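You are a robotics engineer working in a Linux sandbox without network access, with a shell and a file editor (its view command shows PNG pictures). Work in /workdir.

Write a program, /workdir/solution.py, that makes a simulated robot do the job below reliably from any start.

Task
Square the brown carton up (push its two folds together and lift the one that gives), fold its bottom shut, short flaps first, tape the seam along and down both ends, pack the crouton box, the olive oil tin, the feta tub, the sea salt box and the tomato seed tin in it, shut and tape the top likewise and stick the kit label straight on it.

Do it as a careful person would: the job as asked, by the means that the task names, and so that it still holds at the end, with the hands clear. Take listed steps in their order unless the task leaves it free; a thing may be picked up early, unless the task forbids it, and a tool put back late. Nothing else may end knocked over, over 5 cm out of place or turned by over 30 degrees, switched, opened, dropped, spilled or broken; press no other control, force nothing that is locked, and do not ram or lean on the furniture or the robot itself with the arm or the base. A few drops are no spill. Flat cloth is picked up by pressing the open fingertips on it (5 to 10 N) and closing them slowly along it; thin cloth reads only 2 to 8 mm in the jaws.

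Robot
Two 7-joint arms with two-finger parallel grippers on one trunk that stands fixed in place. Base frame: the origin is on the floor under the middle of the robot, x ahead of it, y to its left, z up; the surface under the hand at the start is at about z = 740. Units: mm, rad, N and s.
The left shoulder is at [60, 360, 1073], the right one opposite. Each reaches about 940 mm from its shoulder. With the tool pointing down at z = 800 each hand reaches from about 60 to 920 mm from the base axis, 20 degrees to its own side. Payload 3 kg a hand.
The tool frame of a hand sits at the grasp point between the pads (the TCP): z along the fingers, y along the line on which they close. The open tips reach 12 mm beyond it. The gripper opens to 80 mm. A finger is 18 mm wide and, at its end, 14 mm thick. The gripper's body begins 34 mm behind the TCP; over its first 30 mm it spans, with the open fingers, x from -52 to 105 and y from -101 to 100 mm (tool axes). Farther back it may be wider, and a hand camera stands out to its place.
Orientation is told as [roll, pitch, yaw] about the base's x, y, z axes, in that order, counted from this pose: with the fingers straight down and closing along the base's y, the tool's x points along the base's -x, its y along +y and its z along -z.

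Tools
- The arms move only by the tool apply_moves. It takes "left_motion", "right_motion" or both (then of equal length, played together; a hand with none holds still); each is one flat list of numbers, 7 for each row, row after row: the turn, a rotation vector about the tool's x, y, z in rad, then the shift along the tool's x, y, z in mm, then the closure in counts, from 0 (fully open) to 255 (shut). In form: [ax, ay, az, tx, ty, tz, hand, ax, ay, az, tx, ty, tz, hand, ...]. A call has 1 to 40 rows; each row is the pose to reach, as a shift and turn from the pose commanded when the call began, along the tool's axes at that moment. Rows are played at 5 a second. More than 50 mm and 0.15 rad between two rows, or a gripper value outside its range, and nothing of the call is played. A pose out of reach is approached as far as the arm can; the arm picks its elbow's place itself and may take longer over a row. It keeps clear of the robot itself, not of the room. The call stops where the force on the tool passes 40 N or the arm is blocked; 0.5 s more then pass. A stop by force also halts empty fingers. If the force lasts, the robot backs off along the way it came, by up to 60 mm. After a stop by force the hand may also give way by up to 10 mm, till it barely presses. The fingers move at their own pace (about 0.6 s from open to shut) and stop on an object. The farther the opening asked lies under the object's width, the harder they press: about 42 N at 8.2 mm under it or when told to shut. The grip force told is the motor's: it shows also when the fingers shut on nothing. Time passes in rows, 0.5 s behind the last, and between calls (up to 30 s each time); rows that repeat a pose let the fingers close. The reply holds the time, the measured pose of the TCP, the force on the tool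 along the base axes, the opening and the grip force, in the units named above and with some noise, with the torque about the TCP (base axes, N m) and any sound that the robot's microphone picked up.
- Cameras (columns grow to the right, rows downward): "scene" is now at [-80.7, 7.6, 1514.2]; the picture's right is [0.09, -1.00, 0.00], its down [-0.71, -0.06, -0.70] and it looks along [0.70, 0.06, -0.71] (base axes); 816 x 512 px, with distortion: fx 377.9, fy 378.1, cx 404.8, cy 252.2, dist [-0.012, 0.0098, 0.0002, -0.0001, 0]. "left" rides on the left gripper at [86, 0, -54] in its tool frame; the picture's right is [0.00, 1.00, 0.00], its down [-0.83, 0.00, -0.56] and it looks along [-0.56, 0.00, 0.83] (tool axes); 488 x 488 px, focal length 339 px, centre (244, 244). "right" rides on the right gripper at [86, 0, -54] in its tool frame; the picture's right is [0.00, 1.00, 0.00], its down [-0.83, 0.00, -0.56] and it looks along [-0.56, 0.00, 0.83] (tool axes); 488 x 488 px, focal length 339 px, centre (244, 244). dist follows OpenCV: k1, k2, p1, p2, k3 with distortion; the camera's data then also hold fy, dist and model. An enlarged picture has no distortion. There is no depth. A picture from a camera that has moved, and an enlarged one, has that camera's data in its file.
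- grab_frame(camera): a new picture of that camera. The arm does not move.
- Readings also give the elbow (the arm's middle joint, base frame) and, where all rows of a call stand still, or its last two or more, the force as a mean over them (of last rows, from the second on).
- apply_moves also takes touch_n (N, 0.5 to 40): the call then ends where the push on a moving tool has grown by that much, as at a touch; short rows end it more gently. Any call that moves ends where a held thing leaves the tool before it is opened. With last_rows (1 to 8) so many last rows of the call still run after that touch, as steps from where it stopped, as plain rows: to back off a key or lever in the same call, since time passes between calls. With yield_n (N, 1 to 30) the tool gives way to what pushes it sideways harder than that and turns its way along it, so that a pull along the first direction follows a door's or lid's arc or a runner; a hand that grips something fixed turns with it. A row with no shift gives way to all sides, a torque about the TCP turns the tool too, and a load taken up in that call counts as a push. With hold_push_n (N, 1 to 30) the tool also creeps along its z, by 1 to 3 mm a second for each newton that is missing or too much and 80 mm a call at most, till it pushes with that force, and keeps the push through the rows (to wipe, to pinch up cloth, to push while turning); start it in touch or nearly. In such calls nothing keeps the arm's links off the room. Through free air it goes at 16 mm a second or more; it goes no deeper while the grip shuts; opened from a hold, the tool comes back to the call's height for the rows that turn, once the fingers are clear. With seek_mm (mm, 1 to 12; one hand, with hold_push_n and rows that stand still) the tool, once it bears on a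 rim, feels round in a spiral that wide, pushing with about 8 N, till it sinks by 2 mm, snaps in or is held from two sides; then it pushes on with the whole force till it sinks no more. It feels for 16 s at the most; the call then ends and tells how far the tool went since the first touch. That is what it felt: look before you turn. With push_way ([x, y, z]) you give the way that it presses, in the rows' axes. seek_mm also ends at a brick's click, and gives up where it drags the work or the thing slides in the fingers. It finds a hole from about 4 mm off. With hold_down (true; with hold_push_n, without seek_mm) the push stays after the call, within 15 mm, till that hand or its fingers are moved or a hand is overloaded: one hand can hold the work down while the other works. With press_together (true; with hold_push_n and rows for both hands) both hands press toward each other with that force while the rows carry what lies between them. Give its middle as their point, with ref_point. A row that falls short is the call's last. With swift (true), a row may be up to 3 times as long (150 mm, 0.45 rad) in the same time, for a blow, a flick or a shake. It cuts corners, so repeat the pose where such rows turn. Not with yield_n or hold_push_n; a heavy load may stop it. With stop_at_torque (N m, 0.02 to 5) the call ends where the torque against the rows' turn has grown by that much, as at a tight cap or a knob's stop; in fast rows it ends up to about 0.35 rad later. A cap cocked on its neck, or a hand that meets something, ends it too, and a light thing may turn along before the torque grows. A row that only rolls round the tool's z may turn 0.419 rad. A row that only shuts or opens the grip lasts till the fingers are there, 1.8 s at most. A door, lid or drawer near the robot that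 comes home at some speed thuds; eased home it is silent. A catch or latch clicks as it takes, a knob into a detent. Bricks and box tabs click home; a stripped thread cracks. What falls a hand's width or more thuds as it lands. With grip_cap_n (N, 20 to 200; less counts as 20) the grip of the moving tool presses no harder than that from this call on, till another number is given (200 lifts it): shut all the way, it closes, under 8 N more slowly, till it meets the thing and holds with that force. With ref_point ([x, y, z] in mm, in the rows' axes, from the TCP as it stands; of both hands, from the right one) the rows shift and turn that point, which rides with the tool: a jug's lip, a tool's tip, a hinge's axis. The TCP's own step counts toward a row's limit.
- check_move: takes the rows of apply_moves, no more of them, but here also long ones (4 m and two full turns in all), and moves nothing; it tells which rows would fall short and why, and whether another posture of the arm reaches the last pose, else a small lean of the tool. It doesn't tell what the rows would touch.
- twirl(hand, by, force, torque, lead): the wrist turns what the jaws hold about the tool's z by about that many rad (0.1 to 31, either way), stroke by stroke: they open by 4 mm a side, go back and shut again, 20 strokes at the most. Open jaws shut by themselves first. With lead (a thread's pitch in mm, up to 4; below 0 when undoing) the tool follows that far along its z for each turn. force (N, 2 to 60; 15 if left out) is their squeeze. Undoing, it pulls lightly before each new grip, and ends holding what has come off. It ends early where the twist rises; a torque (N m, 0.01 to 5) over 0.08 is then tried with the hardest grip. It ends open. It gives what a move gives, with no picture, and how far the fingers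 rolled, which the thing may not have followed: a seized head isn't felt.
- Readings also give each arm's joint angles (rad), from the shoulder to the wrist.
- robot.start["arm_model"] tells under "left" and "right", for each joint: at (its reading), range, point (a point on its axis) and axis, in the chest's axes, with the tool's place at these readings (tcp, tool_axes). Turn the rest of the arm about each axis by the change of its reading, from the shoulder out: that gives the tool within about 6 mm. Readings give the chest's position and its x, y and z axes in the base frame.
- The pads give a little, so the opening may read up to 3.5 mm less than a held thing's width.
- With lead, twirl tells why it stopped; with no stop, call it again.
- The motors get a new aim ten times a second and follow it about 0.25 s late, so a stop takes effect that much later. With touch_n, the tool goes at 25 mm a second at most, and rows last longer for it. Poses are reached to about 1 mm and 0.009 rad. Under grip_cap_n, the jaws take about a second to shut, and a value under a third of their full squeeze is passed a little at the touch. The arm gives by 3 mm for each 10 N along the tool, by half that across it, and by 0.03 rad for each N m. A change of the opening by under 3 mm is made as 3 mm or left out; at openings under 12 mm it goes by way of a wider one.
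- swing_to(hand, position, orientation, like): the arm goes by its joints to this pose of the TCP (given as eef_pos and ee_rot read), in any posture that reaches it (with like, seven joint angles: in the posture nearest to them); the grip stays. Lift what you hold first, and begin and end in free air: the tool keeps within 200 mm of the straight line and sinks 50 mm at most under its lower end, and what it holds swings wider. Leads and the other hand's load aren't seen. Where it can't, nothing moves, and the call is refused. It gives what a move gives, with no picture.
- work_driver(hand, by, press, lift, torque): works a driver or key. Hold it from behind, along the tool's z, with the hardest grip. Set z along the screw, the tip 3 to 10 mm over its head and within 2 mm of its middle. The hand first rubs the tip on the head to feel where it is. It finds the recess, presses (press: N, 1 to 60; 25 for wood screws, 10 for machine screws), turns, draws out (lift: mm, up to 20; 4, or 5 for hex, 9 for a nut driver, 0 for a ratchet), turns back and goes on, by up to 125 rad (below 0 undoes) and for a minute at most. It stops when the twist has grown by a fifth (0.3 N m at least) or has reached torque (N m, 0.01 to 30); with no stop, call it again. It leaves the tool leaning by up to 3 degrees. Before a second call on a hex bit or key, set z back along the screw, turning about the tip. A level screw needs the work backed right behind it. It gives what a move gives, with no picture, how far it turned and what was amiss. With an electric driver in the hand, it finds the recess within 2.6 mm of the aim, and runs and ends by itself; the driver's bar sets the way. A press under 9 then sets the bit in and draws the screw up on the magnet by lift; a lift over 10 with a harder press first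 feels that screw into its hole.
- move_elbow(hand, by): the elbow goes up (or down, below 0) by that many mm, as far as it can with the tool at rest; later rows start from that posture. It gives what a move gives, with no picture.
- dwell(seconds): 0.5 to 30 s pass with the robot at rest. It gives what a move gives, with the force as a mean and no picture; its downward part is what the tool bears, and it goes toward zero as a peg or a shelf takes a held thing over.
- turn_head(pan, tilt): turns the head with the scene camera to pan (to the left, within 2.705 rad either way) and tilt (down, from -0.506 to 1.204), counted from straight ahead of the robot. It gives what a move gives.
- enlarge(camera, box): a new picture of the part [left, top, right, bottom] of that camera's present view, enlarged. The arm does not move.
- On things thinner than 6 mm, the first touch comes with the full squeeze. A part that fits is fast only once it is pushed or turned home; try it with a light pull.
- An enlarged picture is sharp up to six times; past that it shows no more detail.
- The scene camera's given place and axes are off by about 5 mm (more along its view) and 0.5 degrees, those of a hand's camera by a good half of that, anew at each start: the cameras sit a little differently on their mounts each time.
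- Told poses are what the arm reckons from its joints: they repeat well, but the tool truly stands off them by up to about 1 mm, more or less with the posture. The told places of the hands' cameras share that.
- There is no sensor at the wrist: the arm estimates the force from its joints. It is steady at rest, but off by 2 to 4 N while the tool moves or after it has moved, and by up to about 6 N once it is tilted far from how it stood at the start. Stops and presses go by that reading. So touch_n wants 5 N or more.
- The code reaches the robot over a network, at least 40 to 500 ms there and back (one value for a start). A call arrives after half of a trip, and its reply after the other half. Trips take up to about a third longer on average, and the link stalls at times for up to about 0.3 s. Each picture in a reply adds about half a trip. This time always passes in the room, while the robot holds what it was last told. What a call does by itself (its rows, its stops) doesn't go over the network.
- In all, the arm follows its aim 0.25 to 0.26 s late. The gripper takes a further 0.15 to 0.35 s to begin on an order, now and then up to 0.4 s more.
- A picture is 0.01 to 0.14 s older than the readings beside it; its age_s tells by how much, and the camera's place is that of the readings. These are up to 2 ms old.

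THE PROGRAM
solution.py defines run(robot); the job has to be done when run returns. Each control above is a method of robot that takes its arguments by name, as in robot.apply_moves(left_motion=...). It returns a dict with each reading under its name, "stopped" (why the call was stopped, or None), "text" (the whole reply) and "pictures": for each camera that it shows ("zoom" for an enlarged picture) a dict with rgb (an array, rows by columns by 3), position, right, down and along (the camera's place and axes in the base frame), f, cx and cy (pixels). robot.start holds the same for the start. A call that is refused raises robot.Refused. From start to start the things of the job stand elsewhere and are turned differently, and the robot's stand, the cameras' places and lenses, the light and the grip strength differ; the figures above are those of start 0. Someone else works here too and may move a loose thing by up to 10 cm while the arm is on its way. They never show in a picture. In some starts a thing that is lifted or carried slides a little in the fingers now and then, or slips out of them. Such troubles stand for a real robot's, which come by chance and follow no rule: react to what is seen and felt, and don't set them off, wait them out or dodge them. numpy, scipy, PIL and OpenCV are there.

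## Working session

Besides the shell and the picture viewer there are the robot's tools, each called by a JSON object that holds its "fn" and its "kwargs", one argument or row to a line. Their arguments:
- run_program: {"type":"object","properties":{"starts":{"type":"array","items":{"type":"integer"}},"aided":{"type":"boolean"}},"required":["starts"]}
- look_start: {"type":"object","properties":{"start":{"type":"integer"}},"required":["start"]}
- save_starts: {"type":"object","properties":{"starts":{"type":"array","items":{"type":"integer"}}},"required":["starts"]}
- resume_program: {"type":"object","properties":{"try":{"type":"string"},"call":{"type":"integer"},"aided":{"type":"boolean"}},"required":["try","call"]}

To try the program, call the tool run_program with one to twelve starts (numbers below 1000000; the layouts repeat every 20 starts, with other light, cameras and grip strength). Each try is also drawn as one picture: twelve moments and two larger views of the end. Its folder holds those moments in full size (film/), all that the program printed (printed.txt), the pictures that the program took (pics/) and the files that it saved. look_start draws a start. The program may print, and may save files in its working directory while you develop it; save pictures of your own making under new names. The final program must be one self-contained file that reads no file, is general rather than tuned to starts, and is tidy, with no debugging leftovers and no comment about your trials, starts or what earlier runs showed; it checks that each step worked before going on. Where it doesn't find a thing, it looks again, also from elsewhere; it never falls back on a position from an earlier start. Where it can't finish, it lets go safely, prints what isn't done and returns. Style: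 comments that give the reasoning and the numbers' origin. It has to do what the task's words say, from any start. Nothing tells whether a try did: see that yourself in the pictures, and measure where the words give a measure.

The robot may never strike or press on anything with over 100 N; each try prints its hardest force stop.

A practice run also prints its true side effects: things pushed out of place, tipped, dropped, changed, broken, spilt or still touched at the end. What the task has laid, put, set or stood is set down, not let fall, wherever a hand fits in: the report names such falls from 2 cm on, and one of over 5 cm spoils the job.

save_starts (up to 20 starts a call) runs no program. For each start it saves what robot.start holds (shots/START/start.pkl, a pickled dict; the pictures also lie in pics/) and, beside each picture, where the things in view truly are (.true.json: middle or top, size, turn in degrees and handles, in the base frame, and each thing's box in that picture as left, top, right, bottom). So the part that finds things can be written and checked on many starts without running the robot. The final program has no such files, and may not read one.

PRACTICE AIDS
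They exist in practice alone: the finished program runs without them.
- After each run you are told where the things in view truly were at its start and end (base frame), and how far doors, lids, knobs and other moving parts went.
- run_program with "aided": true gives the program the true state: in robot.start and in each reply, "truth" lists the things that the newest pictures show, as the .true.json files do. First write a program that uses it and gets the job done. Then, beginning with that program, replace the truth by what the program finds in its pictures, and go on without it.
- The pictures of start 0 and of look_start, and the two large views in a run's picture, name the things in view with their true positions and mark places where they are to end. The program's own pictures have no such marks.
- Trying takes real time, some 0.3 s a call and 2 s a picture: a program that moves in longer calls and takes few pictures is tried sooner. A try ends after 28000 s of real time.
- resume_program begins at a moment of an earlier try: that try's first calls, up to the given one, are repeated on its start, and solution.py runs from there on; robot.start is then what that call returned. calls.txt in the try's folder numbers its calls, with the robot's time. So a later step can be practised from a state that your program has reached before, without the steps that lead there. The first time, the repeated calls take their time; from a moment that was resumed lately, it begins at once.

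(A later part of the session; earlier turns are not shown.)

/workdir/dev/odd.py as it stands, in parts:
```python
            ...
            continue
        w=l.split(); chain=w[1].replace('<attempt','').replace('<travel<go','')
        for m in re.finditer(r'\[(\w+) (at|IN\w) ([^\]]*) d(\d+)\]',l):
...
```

{"fn": "run_program", "kwargs": {
  "starts": [24,31,32,23,22,53,50,48,45],
  "aided": true
}}

```text
start 24: the program ran to its end; ended at 694 s after 371 calls; force stops 0; side effects: none; picture: runs/084_start24/film.png
truly, at the start (base frame, mm): brown carton middle [419.0, 5.0, 742.0], turned -90.0 degrees; crouton box middle [308.0, 208.0, 760.0], turned 171.0 degrees; brown carton inside top [374.0, 5.0, 828.0], turned -90.0 degrees; olive oil tin middle [323.0, 390.0, 756.0], turned 52.0 degrees; feta tub middle [449.0, 220.0, 758.0], turned -157.0 degrees; sea salt box middle [461.0, 337.0, 756.0], turned -136.0 degrees; tomato seed tin middle [303.0, -574.0, 751.0], turned -4.0 degrees; kit label middle [554.0, 250.0, 815.0], turned -90.0 degrees; brown carton back top flap middle [513.0, -165.0, 752.0], turned to 0.0 degrees (shut 90.0, open 0.0); brown carton back wall middle [419.0, -165.0, 752.0], turned to 178.0 degrees (shut 90.0, open 0.0); brown carton front top flap middle [513.0, 5.0, 742.0], turned to 0.0 degrees (shut 90.0, open 0.0); brown carton left top flap middle [509.0, 40.0, 749.0], turned to 0.0 degrees (shut 90.0, open 0.0); brown carton left wall middle [419.0, 40.0, 749.0], turned to 2.0 degrees (shut 90.0, open 0.0); brown carton back bottom flap middle [325.0, -165.0, 752.0], turned to 0.0 degrees (shut 90.0, open 0.0); brown carton front bottom flap middle [325.0, 5.0, 742.0], turned to 0.0 degrees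 (shut 90.0, open 0.0); brown carton left bottom flap middle [329.0, 40.0, 749.0], turned to 0.0 degrees (shut 90.0, open 0.0)
truly, at the end (base frame, mm): brown carton middle [592.0, -70.0, 792.0], turned -70.0 degrees; crouton box middle [308.0, 208.0, 760.0], turned 171.0 degrees; olive oil tin middle [323.0, 390.0, 756.0], turned 52.0 degrees; feta tub middle [449.0, 220.0, 758.0], turned -157.0 degrees; sea salt box middle [461.0, 337.0, 756.0], turned -136.0 degrees; tomato seed tin middle [303.0, -574.0, 751.0], turned -4.0 degrees; kit label middle [554.0, 250.0, 815.0], turned -90.0 degrees; brown carton left top flap middle [469.0, 15.0, 882.0], turned to 0.0 degrees (shut 90.0, open 0.0); brown carton left wall middle [469.0, 15.0, 792.0], turned to 89.9 degrees (shut 90.0, open 0.0); label feeder middle [580.0, 250.0, 777.0], turned -90.0 degrees; brown carton left bottom flap middle [484.0, -26.0, 746.0], turned to 89.9 degrees (shut 90.0, open 0.0); brown carton back top flap middle [430.0, -129.0, 886.0], turned to 1.2 degrees (shut 90.0, open 0.0); planter pot middle [419.0, -695.0, 769.0], turned -90.0 degrees; brown carton front top flap middle [592.0, -70.0, 886.0], turned to -0.1 degrees (shut 90.0, open 0.0); green tape gun middle [450.0, -406.0, 769.0], turned 2.0 degrees; brown carton back wall middle [429.0, -129.0, 792.0], turned to 90.1 degrees (shut 90.0, open 0.0)
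truly, parts that move: brown carton back top flap turns from 90 (shut) to 0 (open) degrees: 0 at the start, 0 to 2.9 on the way, 1.2 at the end; brown carton back wall turns from 90 (shut) to 0 (open) degrees: 178 at the start, 45 to 178 on the way, 90.1 at the end; brown carton front top flap turns from 90 (shut) to 0 (open) degrees: 0 at the start, -2.2 to 0.5 on the way, -0.1 at the end; brown carton left top flap turns from 90 (shut) to 0 (open) degrees: 0 at the start, 0 to 0 on the way, 0 at the end; brown carton left wall turns from 90 (shut) to 0 (open) degrees: 2 at the start, 2 to 135 on the way, 89.9 at the end; brown carton back bottom flap turns from 90 (shut) to 0 (open) degrees: 0 at the start, -0.3 to 90.3 on the way, 90.2 at the end; brown carton front bottom flap turns from 90 (shut) to 0 (open) degrees: 0 at the start, -0.1 to 90.3 on the way, 90.1 at the end; brown carton left bottom flap turns from 90 (shut) to 0 (open) degrees: 0 at the start, 0 to 97.1 on the way, 89.9 at the end
FAILED in pack call 324 Unfinished('no free way for the left arm') ['attempt:1725', 'pack:2437', 'attempt:1729']
calls 325 refused 46 t 689.6 wall 1386

start 31: the program ran to its end; ended at 1164 s after 648 calls; force stops 0; side effects: none; picture: runs/084_start31/film.png
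truly, at the start (base frame, mm): crouton box middle [413.0, 291.0, 760.0], turned 168.0 degrees; brown carton inside top [374.0, 105.0, 828.0], turned -90.0 degrees; olive oil tin middle [321.0, 483.0, 756.0], turned -131.0 degrees; feta tub middle [496.0, 473.0, 758.0], turned -54.0 degrees; sea salt box middle [609.0, 171.0, 756.0], turned 27.0 degrees; tomato seed tin middle [381.0, -463.0, 751.0], turned 57.0 degrees; kit label middle [554.0, 350.0, 815.0], turned -90.0 degrees; leaflet middle [793.0, -10.0, 873.0], turned -90.0 degrees; label feeder middle [580.0, 350.0, 777.0], turned -90.0 degrees; brown carton back top flap middle [513.0, -65.0, 752.0], turned to 0.0 degrees (shut 90.0, open 0.0); folded green t-shirt middle [416.0, 685.0, 771.0], turned -89.0 degrees; folded green t-shirt middle [419.0, 689.0, 750.0], turned -91.0 degrees; brown carton front top flap middle [513.0, 105.0, 742.0], turned to 0.0 degrees (shut 90.0, open 0.0); brown carton left top flap middle [509.0, 140.0, 749.0], turned to 0.0 degrees (shut 90.0, open 0.0); brown carton back wall middle [419.0, -65.0, 752.0], turned to 178.0 degrees (shut 90.0, open 0.0); brown carton left wall middle [419.0, 140.0, 749.0], turned to 2.0 degrees (shut 90.0, open 0.0)
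truly, at the end (base frame, mm): brown carton middle [607.0, 2.0, 792.0], turned -64.0 degrees; olive oil tin middle [593.0, -107.0, 763.0], turned 27.0 degrees; sea salt box middle [551.0, -24.0, 795.0], turned -153.0 degrees; tomato seed tin middle [550.0, -24.0, 822.0], turned -153.0 degrees; kit label middle [554.0, 350.0, 815.0], turned -90.0 degrees; brown carton left top flap middle [494.0, 34.0, 841.0], turned to 87.3 degrees (shut 90.0, open 0.0); green tape gun middle [447.0, -306.0, 769.0], turned 2.0 degrees; brown carton front top flap middle [579.0, -12.0, 873.0], turned to 46.8 degrees (shut 90.0, open 0.0); brown carton back top flap middle [482.0, -61.0, 870.0], turned to 50.8 degrees (shut 90.0, open 0.0); brown carton left wall middle [475.0, 72.0, 792.0], turned to 89.8 degrees (shut 90.0, open 0.0); brown carton right top flap middle [565.0, -107.0, 841.0], turned to 87.4 degrees (shut 90.0, open 0.0); brown carton right wall middle [584.0, -146.0, 792.0], turned to 89.8 degrees (shut 90.0, open 0.0); brown carton back wall middle [452.0, -76.0, 792.0], turned to 90.2 degrees (shut 90.0, open 0.0); planter pot middle [419.0, -595.0, 769.0], turned -90.0 degrees; brown carton right bottom flap middle [564.0, -107.0, 745.0], turned to 89.7 degrees (shut 90.0, open 0.0); chive seedling middle [544.0, -608.0, 794.0], turned -90.0 degrees
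truly, parts that move: brown carton back top flap turns from 90 (shut) to 0 (open) degrees: 0 at the start, -0.9 to 90.3 on the way, 50.8 at the end; brown carton front top flap turns from 90 (shut) to 0 (open) degrees: 0 at the start, -1.2 to 90.3 on the way, 46.8 at the end; brown carton left top flap turns from 90 (shut) to 0 (open) degrees: 0 at the start, -0.3 to 98.9 on the way, 87.3 at the end; brown carton back wall turns from 90 (shut) to 0 (open) degrees: 178 at the start, 45 to 178 on the way, 90.2 at the end; brown carton left wall turns from 90 (shut) to 0 (open) degrees: 2 at the start, 2 to 135 on the way, 89.8 at the end; brown carton left bottom flap turns from 90 (shut) to 0 (open) degrees: 0 at the start, 0 to 100.2 on the way, 89.7 at the end; brown carton front bottom flap turns from 90 (shut) to 0 (open) degrees: 0 at the start, -0.2 to 90.3 on the way, 90 at the end; brown carton right wall turns from 90 (shut) to 0 (open) degrees: 2 at the start, 2 to 135 on the way, 89.8 at the end
FAILED in tape_top call 567 Unfinished('no free way for the right arm') ['attempt:1725', 'tape:2306', 'attempt:1729']
calls 568 refused 80 t 1159.5 wall 2032

start 32: the program ran to its end; ended at 1399 s after 835 calls; force stops 0; side effects: none; picture: runs/084_start32/film.png
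truly, at the start (base frame, mm): brown carton middle [619.0, 55.0, 742.0], turned -90.0 degrees; crouton box middle [534.0, 260.0, 760.0], turned 0.0 degrees; brown carton inside top [574.0, 55.0, 828.0], turned -90.0 degrees; olive oil tin middle [655.0, 313.0, 756.0], turned -93.0 degrees; feta tub middle [575.0, 447.0, 758.0], turned -165.0 degrees; sea salt box middle [730.0, 203.0, 756.0], turned -1.0 degrees; tomato seed tin middle [470.0, -521.0, 751.0], turned 21.0 degrees; kit label middle [754.0, 300.0, 815.0], turned -90.0 degrees; brown carton back wall middle [619.0, -115.0, 752.0], turned to 178.0 degrees (shut 90.0, open 0.0); brown carton right bottom flap middle [529.0, -150.0, 745.0], turned to -0.0 degrees (shut 90.0, open 0.0); green tape gun middle [648.0, -356.0, 769.0], turned 2.0 degrees; brown carton back top flap middle [713.0, -115.0, 752.0], turned to 0.0 degrees (shut 90.0, open 0.0); brown carton back bottom flap middle [525.0, -115.0, 752.0], turned to 0.0 degrees (shut 90.0, open 0.0); label feeder middle [780.0, 300.0, 777.0], turned -90.0 degrees; folded green t-shirt middle [616.0, 635.0, 771.0], turned -89.0 degrees; brown carton left wall middle [619.0, 90.0, 749.0], turned to 2.0 degrees (shut 90.0, open 0.0)
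truly, at the end (base frame, mm): brown carton middle [666.0, -48.0, 792.0], turned -60.0 degrees; kit label middle [558.0, -120.0, 845.0], turned -150.0 degrees; folded green t-shirt middle [616.0, 635.0, 771.0], turned -89.0 degrees; planter pot middle [619.0, -645.0, 769.0], turned -90.0 degrees; folded green t-shirt middle [619.0, 639.0, 750.0], turned -91.0 degrees
truly, parts that move: brown carton back wall turns from 90 (shut) to 0 (open) degrees: 178 at the start, 45 to 178 on the way, 90.1 at the end; brown carton right bottom flap turns from 90 (shut) to 0 (open) degrees: -0 at the start, -0.2 to 99.8 on the way, 89.7 at the end; brown carton back top flap turns from 90 (shut) to 0 (open) degrees: 0 at the start, 0 to 90.3 on the way, 90.1 at the end; brown carton back bottom flap turns from 90 (shut) to 0 (open) degrees: 0 at the start, -0.6 to 90.3 on the way, 90 at the end; brown carton left wall turns from 90 (shut) to 0 (open) degrees: 2 at the start, 2 to 135 on the way, 89.9 at the end; brown carton left bottom flap turns from 90 (shut) to 0 (open) degrees: 0 at the start, -0.1 to 99.9 on the way, 89.7 at the end; brown carton right wall turns from 90 (shut) to 0 (open) degrees: 2 at the start, 2 to 135 on the way, 89.9 at the end; brown carton front bottom flap turns from 90 (shut) to 0 (open) degrees: 0 at the start, 0 to 90.3 on the way, 90 at the end
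ALL DONE
calls 828 refused 7 t 1399.0 wall 2543

start 23: the program ran to its end; ended at 1418 s after 780 calls; force stops 1, the hardest at 68 N; side effects: none; picture: runs/084_start23/film.png
truly, at the start (base frame, mm): brown carton middle [474.0, 64.0, 742.0], turned -72.0 degrees; crouton box middle [367.0, 305.0, 760.0], turned 94.0 degrees; brown carton inside top [432.0, 50.0, 828.0], turned -72.0 degrees; olive oil tin middle [340.0, 504.0, 756.0], turned 75.0 degrees; feta tub middle [682.0, 144.0, 758.0], turned -105.0 degrees; sea salt box middle [514.0, 451.0, 756.0], turned 94.0 degrees; tomato seed tin middle [341.0, -470.0, 751.0], turned -102.0 degrees; kit label middle [624.0, 312.0, 815.0], turned -86.0 degrees; brown carton back wall middle [528.0, -97.0, 752.0], turned to 178.0 degrees (shut 90.0, open 0.0); brown carton back top flap middle [617.0, -67.0, 752.0], turned to 0.0 degrees (shut 90.0, open 0.0); brown carton back bottom flap middle [439.0, -126.0, 752.0], turned to 0.0 degrees (shut 90.0, open 0.0); brown carton front top flap middle [563.0, 94.0, 742.0], turned to 0.0 degrees (shut 90.0, open 0.0); brown carton left wall middle [463.0, 98.0, 749.0], turned to 2.0 degrees (shut 90.0, open 0.0); brown carton left top flap middle [548.0, 126.0, 749.0], turned to 0.0 degrees (shut 90.0, open 0.0); brown carton front bottom flap middle [385.0, 35.0, 742.0], turned to 0.0 degrees (shut 90.0, open 0.0); brown carton left bottom flap middle [378.0, 69.0, 749.0], turned to 0.0 degrees (shut 90.0, open 0.0)
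truly, at the end (base frame, mm): brown carton middle [665.0, 48.0, 792.0], turned -64.0 degrees; kit label middle [555.0, -14.0, 845.0], turned -154.0 degrees; planter pot middle [469.0, -595.0, 769.0], turned -90.0 degrees; folded green t-shirt middle [466.0, 685.0, 771.0], turned -89.0 degrees; planter pot middle [469.0, -681.0, 769.0], turned -90.0 degrees; chive seedling middle [594.0, -608.0, 794.0], turned -90.0 degrees; folded green t-shirt middle [469.0, 690.0, 750.0], turned -91.0 degrees; basil seedling middle [594.0, -680.0, 791.0], turned -90.0 degrees; planter pot middle [469.0, -767.0, 769.0], turned -90.0 degrees; purple basil seedling middle [594.0, -752.0, 791.0], turned -90.0 degrees; seedling holder middle [594.0, -680.0, 754.0], turned -90.0 degrees; green tape gun middle [562.0, -322.0, 769.0], turned -7.0 degrees
truly, parts that move: brown carton back wall turns from 90 (shut) to 0 (open) degrees: 178 at the start, 45 to 178 on the way, 90.1 at the end; brown carton back top flap turns from 90 (shut) to 0 (open) degrees: 0 at the start, 0 to 90.3 on the way, 90.1 at the end; brown carton back bottom flap turns from 90 (shut) to 0 (open) degrees: 0 at the start, -0.1 to 90.3 on the way, 90 at the end; brown carton front top flap turns from 90 (shut) to 0 (open) degrees: 0 at the start, -1 to 90.3 on the way, 90.1 at the end; brown carton left wall turns from 90 (shut) to 0 (open) degrees: 2 at the start, 2 to 135 on the way, 89.9 at the end; brown carton left top flap turns from 90 (shut) to 0 (open) degrees: 0 at the start, 0 to 102.1 on the way, 89.8 at the end; brown carton front bottom flap turns from 90 (shut) to 0 (open) degrees: 0 at the start, -0.3 to 90.3 on the way, 90 at the end; brown carton left bottom flap turns from 90 (shut) to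 0 (open) degrees: 0 at the start, 0 to 98.5 on the way, 89.7 at the end
ALL DONE
calls 758 refused 22 t 1417.5 wall 2544

start 22: the program ran to its end; ended at 951 s after 549 calls; force stops 0; side effects: kit seeds was dropped, not set down; tomato seed tin was let fall 12 cm into its place; picture: runs/084_start22/film.png
truly, at the start (base frame, mm): brown carton middle [469.0, 55.0, 742.0], turned -90.0 degrees; crouton box middle [381.0, 219.0, 760.0], turned -172.0 degrees; brown carton inside top [424.0, 55.0, 828.0], turned -90.0 degrees; olive oil tin middle [372.0, 395.0, 756.0], turned -105.0 degrees; feta tub middle [470.0, 442.0, 758.0], turned 61.0 degrees; sea salt box middle [500.0, 321.0, 756.0], turned -105.0 degrees; tomato seed tin middle [444.0, -480.0, 751.0], turned -121.0 degrees; kit label middle [604.0, 300.0, 815.0], turned -90.0 degrees; label feeder middle [630.0, 300.0, 777.0], turned -90.0 degrees; brown carton back wall middle [469.0, -115.0, 752.0], turned to 178.0 degrees (shut 90.0, open 0.0); brown carton back top flap middle [563.0, -115.0, 752.0], turned to 0.0 degrees (shut 90.0, open 0.0); brown carton back bottom flap middle [375.0, -115.0, 752.0], turned to 0.0 degrees (shut 90.0, open 0.0); brown carton right bottom flap middle [379.0, -150.0, 745.0], turned to -0.0 degrees (shut 90.0, open 0.0); brown carton left wall middle [469.0, 90.0, 749.0], turned to 2.0 degrees (shut 90.0, open 0.0); brown carton front top flap middle [563.0, 55.0, 742.0], turned to 0.0 degrees (shut 90.0, open 0.0); brown carton front bottom flap middle [375.0, 55.0, 742.0], turned to 0.0 degrees (shut 90.0, open 0.0)
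truly, at the end (base frame, mm): brown carton middle [651.0, 11.0, 792.0], turned -70.0 degrees; crouton box middle [566.0, 74.0, 767.0], turned -159.0 degrees; olive oil tin middle [628.0, -97.0, 763.0], turned 20.0 degrees; feta tub middle [594.0, -10.0, 762.0], turned 21.0 degrees; sea salt box middle [597.0, -11.0, 796.0], turned 20.0 degrees; tomato seed tin middle [405.0, -478.0, 761.0], turned 1.0 degrees; kit label middle [604.0, 300.0, 815.0], turned -90.0 degrees; folded green t-shirt middle [466.0, 635.0, 771.0], turned -89.0 degrees; planter pot middle [469.0, -645.0, 769.0], turned -90.0 degrees; folded green t-shirt middle [469.0, 640.0, 750.0], turned -91.0 degrees; planter pot middle [469.0, -731.0, 769.0], turned -90.0 degrees; chive seedling middle [594.0, -658.0, 794.0], turned -90.0 degrees; green tape gun middle [500.0, -355.0, 769.0], turned 2.0 degrees; basil seedling middle [594.0, -730.0, 791.0], turned -90.0 degrees; planter pot middle [469.0, -817.0, 769.0], turned -90.0 degrees
truly, parts that move: brown carton back wall turns from 90 (shut) to 0 (open) degrees: 178 at the start, 45 to 178 on the way, 90.1 at the end; brown carton back top flap turns from 90 (shut) to 0 (open) degrees: 0 at the start, 0 to 1.6 on the way, 0.4 at the end; brown carton back bottom flap turns from 90 (shut) to 0 (open) degrees: 0 at the start, -0.1 to 90.3 on the way, 90.1 at the end; brown carton right bottom flap turns from 90 (shut) to 0 (open) degrees: -0 at the start, -0.2 to 101.6 on the way, 89.8 at the end; brown carton left wall turns from 90 (shut) to 0 (open) degrees: 2 at the start, 2 to 135 on the way, 89.9 at the end; brown carton front top flap turns from 90 (shut) to 0 (open) degrees: 0 at the start, -1.7 to 0.8 on the way, -0.1 at the end;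 brown carton front bottom flap turns from 90 (shut) to 0 (open) degrees: 0 at the start, 0 to 90.3 on the way, 90.1 at the end; brown carton right wall turns from 90 (shut) to 0 (open) degrees: 2 at the start, 2 to 135 on the way, 89.9 at the end
FAILED in pack call 540 Unfinished('no posture of the right arm fits') ['attempt:1725', 'pack:2437', 'attempt:1729']
calls 541 refused 8 t 950.9 wall 1620

start 53: the program ran to its end; ended at 416 s after 238 calls; force stops 0; side effects: none; picture: runs/084_start53/film.png
truly, at the start (base frame, mm): brown carton middle [469.0, 5.0, 742.0], turned -90.0 degrees; crouton box middle [374.0, 187.0, 760.0], turned 36.0 degrees; brown carton inside top [424.0, 5.0, 828.0], turned -90.0 degrees; olive oil tin middle [361.0, 344.0, 756.0], turned -58.0 degrees; feta tub middle [463.0, 369.0, 758.0], turned -172.0 degrees; sea salt box middle [513.0, 194.0, 756.0], turned 99.0 degrees; tomato seed tin middle [400.0, -553.0, 751.0], turned 172.0 degrees; kit label middle [604.0, 250.0, 815.0], turned -90.0 degrees; label feeder middle [630.0, 250.0, 777.0], turned -90.0 degrees; brown carton back top flap middle [563.0, -165.0, 752.0], turned to 0.0 degrees (shut 90.0, open 0.0); brown carton back wall middle [469.0, -165.0, 752.0], turned to 178.0 degrees (shut 90.0, open 0.0); brown carton left wall middle [469.0, 40.0, 749.0], turned to 2.0 degrees (shut 90.0, open 0.0); brown carton left top flap middle [559.0, 40.0, 749.0], turned to 0.0 degrees (shut 90.0, open 0.0); brown carton back bottom flap middle [375.0, -165.0, 752.0], turned to 0.0 degrees (shut 90.0, open 0.0); brown carton front top flap middle [563.0, 5.0, 742.0], turned to 0.0 degrees (shut 90.0, open 0.0); brown carton left bottom flap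 middle [379.0, 40.0, 749.0], turned to 0.0 degrees (shut 90.0, open 0.0)
truly, at the end (base frame, mm): brown carton middle [471.0, -57.0, 876.0], turned -60.0 degrees; crouton box middle [574.0, 387.0, 760.0], turned 66.0 degrees; olive oil tin middle [361.0, 344.0, 756.0], turned -58.0 degrees; feta tub middle [463.0, 369.0, 758.0], turned -172.0 degrees; sea salt box middle [513.0, 194.0, 756.0], turned 99.0 degrees; tomato seed tin middle [400.0, -553.0, 751.0], turned 172.0 degrees; kit label middle [604.0, 250.0, 815.0], turned -90.0 degrees; brown carton left wall middle [487.0, 92.0, 876.0], turned to 90.0 degrees (shut 90.0, open 0.0); brown carton front bottom flap middle [501.0, -40.0, 953.0], turned to 52.4 degrees (shut 90.0, open 0.0); brown carton left bottom flap middle [508.0, 54.0, 925.0], turned to 87.4 degrees (shut 90.0, open 0.0); brown carton right bottom flap middle [585.0, -83.0, 925.0], turned to 87.5 degrees (shut 90.0, open 0.0); brown carton left top flap middle [487.0, 92.0, 787.0], turned to 0.0 degrees (shut 90.0, open 0.0); brown carton front top flap middle [471.0, -57.0, 783.0], turned to -0.1 degrees (shut 90.0, open 0.0); brown carton right wall middle [607.0, -120.0, 876.0], turned to 90.0 degrees (shut 90.0, open 0.0); brown carton back bottom flap middle [593.0, 12.0, 954.0], turned to 51.3 degrees (shut 90.0, open 0.0); brown carton back wall middle [622.0, 28.0, 876.0], turned to 90.0 degrees (shut 90.0, open 0.0)
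truly, parts that move: brown carton back top flap turns from 90 (shut) to 0 (open) degrees: 0 at the start, 0 to 2.5 on the way, 1.1 at the end; brown carton back wall turns from 90 (shut) to 0 (open) degrees: 178 at the start, 45 to 178 on the way, 90 at the end; brown carton left wall turns from 90 (shut) to 0 (open) degrees: 2 at the start, 2 to 135 on the way, 90 at the end; brown carton left top flap turns from 90 (shut) to 0 (open) degrees: 0 at the start, 0 to 0 on the way, 0 at the end; brown carton back bottom flap turns from 90 (shut) to 0 (open) degrees: 0 at the start, -0.4 to 90.3 on the way, 51.3 at the end; brown carton front top flap turns from 90 (shut) to 0 (open) degrees: 0 at the start, -1.6 to 0.4 on the way, -0.1 at the end; brown carton left bottom flap turns from 90 (shut) to 0 (open) degrees: 0 at the start, 0 to 101 on the way, 87.4 at the end; brown carton right wall turns from 90 (shut) to 0 (open) degrees: 2 at the start, 2 to 135 on the way, 90 at the end
FAILED in tape_bottom call 237 Unfinished('cannot find the tape gun') ['attempt:1725', 'tape:2306', 'attempt:1725', 'lay_tape:2228', 'take_gun:2177', 'find_again:1774', 'search:1767']
calls 238 refused 0 t 413.8 wall 880

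start 50: the program ran to its end; ended at 748 s after 417 calls; force stops 1, the hardest at 40 N; side effects: kit feta on the floor; picture: runs/084_start50/film.png
truly, at the start (base frame, mm): crouton box middle [746.0, 221.0, 760.0], turned -165.0 degrees; brown carton inside top [696.0, -155.0, 828.0], turned -90.0 degrees; olive oil tin middle [519.0, 145.0, 756.0], turned -6.0 degrees; feta tub middle [544.0, -26.0, 758.0], turned -50.0 degrees; sea salt box middle [631.0, 261.0, 756.0], turned 43.0 degrees; tomato seed tin middle [497.0, -309.0, 751.0], turned 132.0 degrees; kit label middle [774.0, 77.0, 815.0], turned -104.0 degrees; brown carton back bottom flap middle [648.0, -325.0, 752.0], turned to 0.0 degrees (shut 90.0, open 0.0); brown carton front bottom flap middle [647.0, -155.0, 742.0], turned to 0.0 degrees (shut 90.0, open 0.0); brown carton right bottom flap middle [652.0, -360.0, 745.0], turned to -0.0 degrees (shut 90.0, open 0.0); brown carton left bottom flap middle [651.0, -120.0, 749.0], turned to 0.0 degrees (shut 90.0, open 0.0); folded green t-shirt middle [616.0, 435.0, 771.0], turned -89.0 degrees; folded green t-shirt middle [619.0, 440.0, 750.0], turned -91.0 degrees; brown carton back wall middle [742.0, -324.0, 752.0], turned to 178.0 degrees (shut 90.0, open 0.0); brown carton left wall middle [740.0, -119.0, 749.0], turned to 2.0 degrees (shut 90.0, open 0.0); green tape gun middle [712.0, -498.0, 769.0], turned -21.0 degrees
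truly, at the end (base frame, mm): 
truly, parts that move: brown carton back bottom flap turns from 90 (shut) to 0 (open) degrees: 0 at the start, 0 to 90.3 on the way, 90.3 at the end; brown carton front bottom flap turns from 90 (shut) to 0 (open) degrees: 0 at the start, -0.2 to 90.3 on the way, 90.2 at the end; brown carton right bottom flap turns from 90 (shut) to 0 (open) degrees: -0 at the start, -0.1 to 98.9 on the way, 90 at the end; brown carton left bottom flap turns from 90 (shut) to 0 (open) degrees: 0 at the start, 0 to 100.4 on the way, 90 at the end; brown carton back wall turns from 90 (shut) to 0 (open) degrees: 178 at the start, 45 to 178 on the way, 90.2 at the end; brown carton left wall turns from 90 (shut) to 0 (open) degrees: 2 at the start, 2 to 135 on the way, 89.8 at the end; brown carton back top flap turns from 90 (shut) to 0 (open) degrees: 0 at the start, 0 to 2.3 on the way, 1.3 at the end; brown carton right wall turns from 90 (shut) to 0 (open) degrees: 2 at the start, 2 to 135 on the way, 89.8 at the end
FAILED in turn_upright call 416 Unfinished('cannot find the feta tub') ['attempt:1725', 'turn_upright:2325', 'clear_for:1983', 'attempt:1725', 'set_aside:1968', 'pick:1938', 'draw_out:1907', 'look:1783', 'find_again:1774', 'search:1767']
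calls 417 refused 0 t 735.1 wall 1447

start 48: the program ran to its end; ended at 1316 s after 750 calls; force stops 0; side effects: none; picture: runs/084_start48/film.png
truly, at the start (base frame, mm): brown carton middle [529.0, 24.0, 742.0], turned -89.0 degrees; crouton box middle [461.0, 245.0, 760.0], turned 66.0 degrees; brown carton inside top [485.0, 23.0, 828.0], turned -89.0 degrees; olive oil tin middle [567.0, 353.0, 756.0], turned -102.0 degrees; feta tub middle [562.0, 242.0, 758.0], turned 115.0 degrees; sea salt box middle [752.0, 124.0, 756.0], turned -23.0 degrees; tomato seed tin middle [453.0, -524.0, 751.0], turned 164.0 degrees; kit label middle [698.0, 310.0, 815.0], turned -94.0 degrees; brown carton back wall middle [533.0, -146.0, 752.0], turned to 178.0 degrees (shut 90.0, open 0.0); brown carton back top flap middle [627.0, -144.0, 752.0], turned to 0.0 degrees (shut 90.0, open 0.0); brown carton back bottom flap middle [439.0, -148.0, 752.0], turned to 0.0 degrees (shut 90.0, open 0.0); green tape gun middle [592.0, -391.0, 769.0], turned -7.0 degrees; brown carton front top flap middle [623.0, 26.0, 742.0], turned to 0.0 degrees (shut 90.0, open 0.0); brown carton left wall middle [529.0, 59.0, 749.0], turned to 2.0 degrees (shut 90.0, open 0.0); brown carton left top flap middle [619.0, 61.0, 749.0], turned to 0.0 degrees (shut 90.0, open 0.0); brown carton front bottom flap middle [436.0, 22.0, 742.0], turned to 0.0 degrees (shut 90.0, open 0.0)
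truly, at the end (base frame, mm): brown carton middle [627.0, -52.0, 792.0], turned -64.0 degrees; kit label middle [513.0, -114.0, 845.0], turned -153.0 degrees; folded green t-shirt middle [566.0, 635.0, 771.0], turned -89.0 degrees; planter pot middle [569.0, -645.0, 769.0], turned -90.0 degrees; folded green t-shirt middle [569.0, 640.0, 750.0], turned -91.0 degrees; planter pot middle [569.0, -731.0, 769.0], turned -90.0 degrees; green tape gun middle [595.0, -389.0, 769.0], turned -7.0 degrees
truly, parts that move: brown carton back wall turns from 90 (shut) to 0 (open) degrees: 178 at the start, 45 to 178 on the way, 90.1 at the end; brown carton back top flap turns from 90 (shut) to 0 (open) degrees: 0 at the start, -0.1 to 90.3 on the way, 90.1 at the end; brown carton back bottom flap turns from 90 (shut) to 0 (open) degrees: 0 at the start, -0.1 to 90.3 on the way, 90 at the end; brown carton front top flap turns from 90 (shut) to 0 (open) degrees: 0 at the start, -1.9 to 90.3 on the way, 90.1 at the end; brown carton left wall turns from 90 (shut) to 0 (open) degrees: 2 at the start, 2 to 135 on the way, 89.9 at the end; brown carton left top flap turns from 90 (shut) to 0 (open) degrees: 0 at the start, -0.1 to 99.2 on the way, 89.8 at the end; brown carton front bottom flap turns from 90 (shut) to 0 (open) degrees: 0 at the start, -0.2 to 90.3 on the way, 90 at the end; brown carton right bottom flap turns from 90 (shut) to 0 (open) degrees: -0 at the start, -0.1 to 101.7 on the way, 89.7 at the end
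ALL DONE
calls 741 refused 9 t 1315.5 wall 2502

start 45: the program ran to its end; ended at 1154 s after 728 calls; force stops 0; side effects: none; picture: runs/084_start45/film.png
truly, at the start (base frame, mm): brown carton middle [441.0, 158.0, 742.0], turned -83.0 degrees; crouton box middle [444.0, 377.0, 760.0], turned -10.0 degrees; brown carton inside top [396.0, 153.0, 828.0], turned -83.0 degrees; olive oil tin middle [410.0, 487.0, 756.0], turned -56.0 degrees; feta tub middle [586.0, 334.0, 758.0], turned 7.0 degrees; sea salt box middle [511.0, 492.0, 756.0], turned 11.0 degrees; tomato seed tin middle [452.0, -438.0, 751.0], turned -84.0 degrees; kit label middle [633.0, 450.0, 815.0], turned -90.0 degrees; brown carton back top flap middle [553.0, 0.0, 752.0], turned to 0.0 degrees (shut 90.0, open 0.0); brown carton back wall middle [460.0, -11.0, 752.0], turned to 178.0 degrees (shut 90.0, open 0.0); brown carton front top flap middle [534.0, 169.0, 742.0], turned to 0.0 degrees (shut 90.0, open 0.0); brown carton back bottom flap middle [367.0, -22.0, 752.0], turned to 0.0 degrees (shut 90.0, open 0.0); leaflet middle [806.0, 119.0, 873.0], turned -92.0 degrees; brown carton left top flap middle [526.0, 203.0, 749.0], turned to 0.0 degrees (shut 90.0, open 0.0); brown carton left wall middle [437.0, 193.0, 749.0], turned to 2.0 degrees (shut 90.0, open 0.0); folded green t-shirt middle [516.0, 735.0, 771.0], turned -89.0 degrees
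truly, at the end (base frame, mm): brown carton middle [607.0, 4.0, 792.0], turned -64.0 degrees; kit label middle [495.0, -56.0, 845.0], turned -153.0 degrees; planter pot middle [519.0, -545.0, 769.0], turned -90.0 degrees; planter pot middle [519.0, -631.0, 769.0], turned -90.0 degrees; planter pot middle [519.0, -717.0, 769.0], turned -90.0 degrees; folded green t-shirt middle [516.0, 735.0, 771.0], turned -89.0 degrees; chive seedling middle [644.0, -558.0, 794.0], turned -90.0 degrees; basil seedling middle [644.0, -630.0, 791.0], turned -90.0 degrees; folded green t-shirt middle [519.0, 739.0, 750.0], turned -91.0 degrees; purple basil seedling middle [644.0, -702.0, 791.0], turned -90.0 degrees; label feeder middle [659.0, 451.0, 777.0], turned -90.0 degrees
truly, parts that move: brown carton back top flap turns from 90 (shut) to 0 (open) degrees: 0 at the start, -0.2 to 90.3 on the way, 90.2 at the end; brown carton back wall turns from 90 (shut) to 0 (open) degrees: 178 at the start, 45 to 178 on the way, 90.3 at the end; brown carton front top flap turns from 90 (shut) to 0 (open) degrees: 0 at the start, -1.7 to 90.3 on the way, 90.1 at the end; brown carton back bottom flap turns from 90 (shut) to 0 (open) degrees: 0 at the start, -0.8 to 90.3 on the way, 90 at the end; brown carton left top flap turns from 90 (shut) to 0 (open) degrees: 0 at the start, -0.4 to 99.3 on the way, 89.9 at the end; brown carton left wall turns from 90 (shut) to 0 (open) degrees: 2 at the start, 2 to 135 on the way, 89.7 at the end; brown carton left bottom flap turns from 90 (shut) to 0 (open) degrees: 0 at the start, -0.3 to 103.7 on the way, 89.7 at the end; brown carton front bottom flap turns from 90 (shut) to 0 (open) degrees: 0 at the start, -0.6 to 90.3 on the way, 90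 at the end
ALL DONE
calls 722 refused 6 t 1154.1 wall 2192
```

```bash
cd /workdir; for s in 24 31 32 23 22 53 50 48 45; do echo "== $s"; grep -E "AGAIN|not there" runs/084_start$s/log.txt | cut -c3-190 | uniq -c; done; grep -h "^refused" runs/084_start*/log.txt | cut -c1-150 | sed -E 's/[0-9]+/N/g' | sort | uniq -c | sort -rn | head
```

```text
== 24
      5 AGAIN put_in no free way for the left arm ['put_in:2423', 'pick:1940', 'go:1743', 'travel:525']
== 31
      5 AGAIN lay_tape no free way for the right arm ['lay_tape:2228', 'take_gun:2179', 'go:1743', 'travel:525']
== 32
== 23
      1 AGAIN lay_tape (right hand): the held thing left the tool ['lay_tape:2228', 'take_gun:2189', 'nudge:469', 'move:445']
      1 AGAIN put_in stopped in row 1 (left hand): the force on the tool passed its limit at 68 N (the readings ['put_in:2423', 'pick:1949', 'jaws:449', 'move:445']
== 22
      1 AGAIN put_in stopped in row 4 (left hand): the held thing left the tool; the commanded pose is now the  ['put_in:2423', 'pick:1958', 'lift:481', 'ease:475', 'move:445']
      1 AGAIN put_in stopped in row 4 (right hand): the held thing left the tool; the commanded pose is now the ['put_in:2423', 'pick:1958', 'lift:481', 'ease:475', 'move:445']
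      4 AGAIN put_in no posture of the right arm fits ['put_in:2423', 'pick:1940', 'go:1743', 'travel:512']
== 53
      1 AGAIN lay_tape (right hand): the held thing left the tool ['lay_tape:2242', 'move:445']
== 50
      1 AGAIN set_aside stopped in row 13 (left hand): the force on the tool passed its limit at 40 N (the reading ['set_aside:1968', 'pick:1938', 'draw_out:1909', 'drag:1872', 'move:445']
== 48
== 45
      1 carton not there q0.40
    178 refused swing_to it found no way there; nothing moved
```

```bash
cd /workdir && cat > dev/lg <<'EOF'
#!/bin/bash
# lg RUN FROM TO [width] [l|r] : log lines by call number, shortened; l or r keeps one hand
awk -v a=$2 -v b=$3 '{ if ($1+0>0) n=$1+0; if (n>=a && n<=b) print }' /workdir/runs/$1/log.txt | grep -vE "^[0-9]+ (hand|scene)<[^[]*$" | sed -E 's/<attempt//g; s/<(shut|tape|pack|square_up|stick_label) / /; s/^([0-9]+) move</\1 /; s/travel<go/go/; s/ t([0-9]+)\.[0-9]/ t\1/; s/ TRUE C .*//; s/^refused swing_to/refused/' | { case $5 in l) sed -E 's/ r:[0-9 -]+F [0-9 -]+o[0-9]+//';; r) sed -E 's/ l:[0-9 -]+F [0-9 -]+o[0-9]+//';; *) cat;; esac; } | cut -c1-${4:-210} | uniq -c | sed -E 's/^ +1 //; s/^ +//'
EOF
dev/lg 084_start24 305 316 150 | head -16; echo; grep -n "seed" runs/084_start22/log.txt | sed -E 's/<attempt//g; s/ l:[0-9 -]+F [0-9 -]+o[0-9]+//' | cut -d: -f2- | cut -c1-220 | tail -6; echo;  grep -n "\[tape" runs/084_start53/log.txt | sed -E 's/<attempt//g; s/ l:[0-9 -]+F [0-9 -]+o[0-9]+//' | cut -d: -f2- | cut -c1-220 | tail -3; echo; grep -n "\[feta" runs/084_start50/log.txt | sed -E 's/<attempt//g; s/ r:[0-9 -]+F [0-9 -]+o[0-9]+//' | cut -d: -f2- | cut -c1-220 | tail -6
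```

```text
305 swing<go<pick<put_in t632 l:402 164 848 F 0 0 0 o80 r:380 -540 1100 F 1 0 0 o80
306 swing<go<pick<put_in t635 l:393 156 866 F -0 0 0 o80 r:380 -540 1100 F 1 -1 0 o80
307 swing<go<pick<put_in t637 l:328 188 846 F 1 1 -1 o80 r:380 -540 1100 F 1 -0 -1 o80
6 refused it found no way there; nothing moved
308 swing<go<pick<put_in t641 l:307 166 900 F -1 -0 -0 o80 r:380 -540 1100 F 1 0 -0 o80
4 refused it found no way there; nothing moved
# AGAIN put_in no free way for the left arm ['put_in:2423', 'pick:1940', 'go:1743', 'travel:525']
309 withdraw t645 l:307 166 900 F -1 -0 -0 o80 r:380 -540 1100 F 1 0 -0 o80
310 ease<withdraw t648 l:306 163 950 F 1 1 -0 o80 r:380 -540 1100 F 1 1 -0 o80
311 ease<withdraw t650 l:306 164 1077 F 0 -0 -1 o80 r:380 -540 1100 F 1 1 -0 o80
refused it found no way there; nothing moved
312 swing<go<pick<put_in t652 l:336 189 955 F -0 -1 -1 o80 r:380 -540 1100 F 1 1 -0 o80
8 refused it found no way there; nothing moved
# AGAIN put_in no free way for the left arm ['put_in:2423', 'pick:1940', 'go:1743', 'travel:525']
313 withdraw t658 l:336 189 955 F -0 -1 -1 o80 r:380 -540 1100 F 1 1 -0 o80
314 ease<withdraw t661 l:334 186 1005 F 1 -1 0 o80 r:380 -540 1100 F 1 1 0 o80

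1 move<survey t3.7 r:380 -540 1100 F -2 1 1 o80 [brown at 469 55 742 y-90 t0] [crouton at 381 219 760 y-172 t0] [oil at 372 395 756 y-105 t0] [feta at 470 442 758 y61 t0] [salt at 500 321 756 y-105 t0] [seed at 444 -480 
514 move<pick<put_in<pack t908.5 r:445 -480 776 F -3 1 -2 o42 [seed INr 0 1 5 y-121 t0]
515 move<ease<lift<pick<put_in<pack t910.0 r:443 -480 910 F -3 0 -1 o34 heard: thud STOP stopped in row 4 (right hand): the held thing left the tool; the commanded pose is now the measured one [seed at 408 -478 764 y4 t8
516 withdraw<pack t912.2 r:443 -480 910 F -3 0 -1 o0 [seed at 405 -478 761 y1 t90 d4]
# packed tomato seed tin False true -314 -373 761 -19 90

1 move<survey t3.5 r:380 -540 1100 F 0 1 1 o80 [brown at 469 5 742 y-90 t0] [crouton at 374 187 760 y36 t0] [oil at 361 344 756 y-58 t0] [feta at 463 369 758 y-172 t0] [salt at 513 194 756 y99 t0] [seed at 400 -553 751 y
163 move<nudge<take_gun<lay_tape<tape t303.0 r:464 -424 804 F 2 1 -4 o22 [tape INr 28 -18 19 -57 -0 -20 y2 t0]
193 swing<travel<go<stand_by<find_again<take_gun<lay_tape<tape t356.6 r:601 -362 894 F 0 -0 1 o14 [tape at 750 -384 789 y127 t90]

1 move<survey t2.9 l:380 540 1100 F -0 -1 -1 o80 [crouton at 746 221 760 y-165 t0] [oil at 519 145 756 y-6 t0] [feta at 544 -26 758 y-50 t0] [salt at 631 261 756 y43 t0] [seed at 497 -309 751 y132 t0] [kit at 774 77 815 
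80 move<pick<set_aside<clear_for<make_room<square_up t151.8 l:544 -26 792 F -0 -0 -2 o52 [feta INl 0 -0 14 y-50 t0]
86 move<jaws<let_go<set_aside<clear_for<make_room<square_up t161.4 l:519 -26 771 F 1 -1 1 o66 [feta at 519 -25 758 y-110 t0]
124 move<drag<slide_flat<make_room<square_up t216.6 l:524 -100 764 F 4 2 6 o20 [brown at 604 -115 742 y-90 t0 d142] [feta at 442 -19 758 y-90 t0 d77]
362 move<drag<draw_out<pick<set_aside<clear_for<turn_upright t629.9 l:426 -137 790 F 0 1 1 o12 STOP stopped in row 13 (left hand): the force on the tool passed its limit at 40 N (the readings are from after the [feta at 
```

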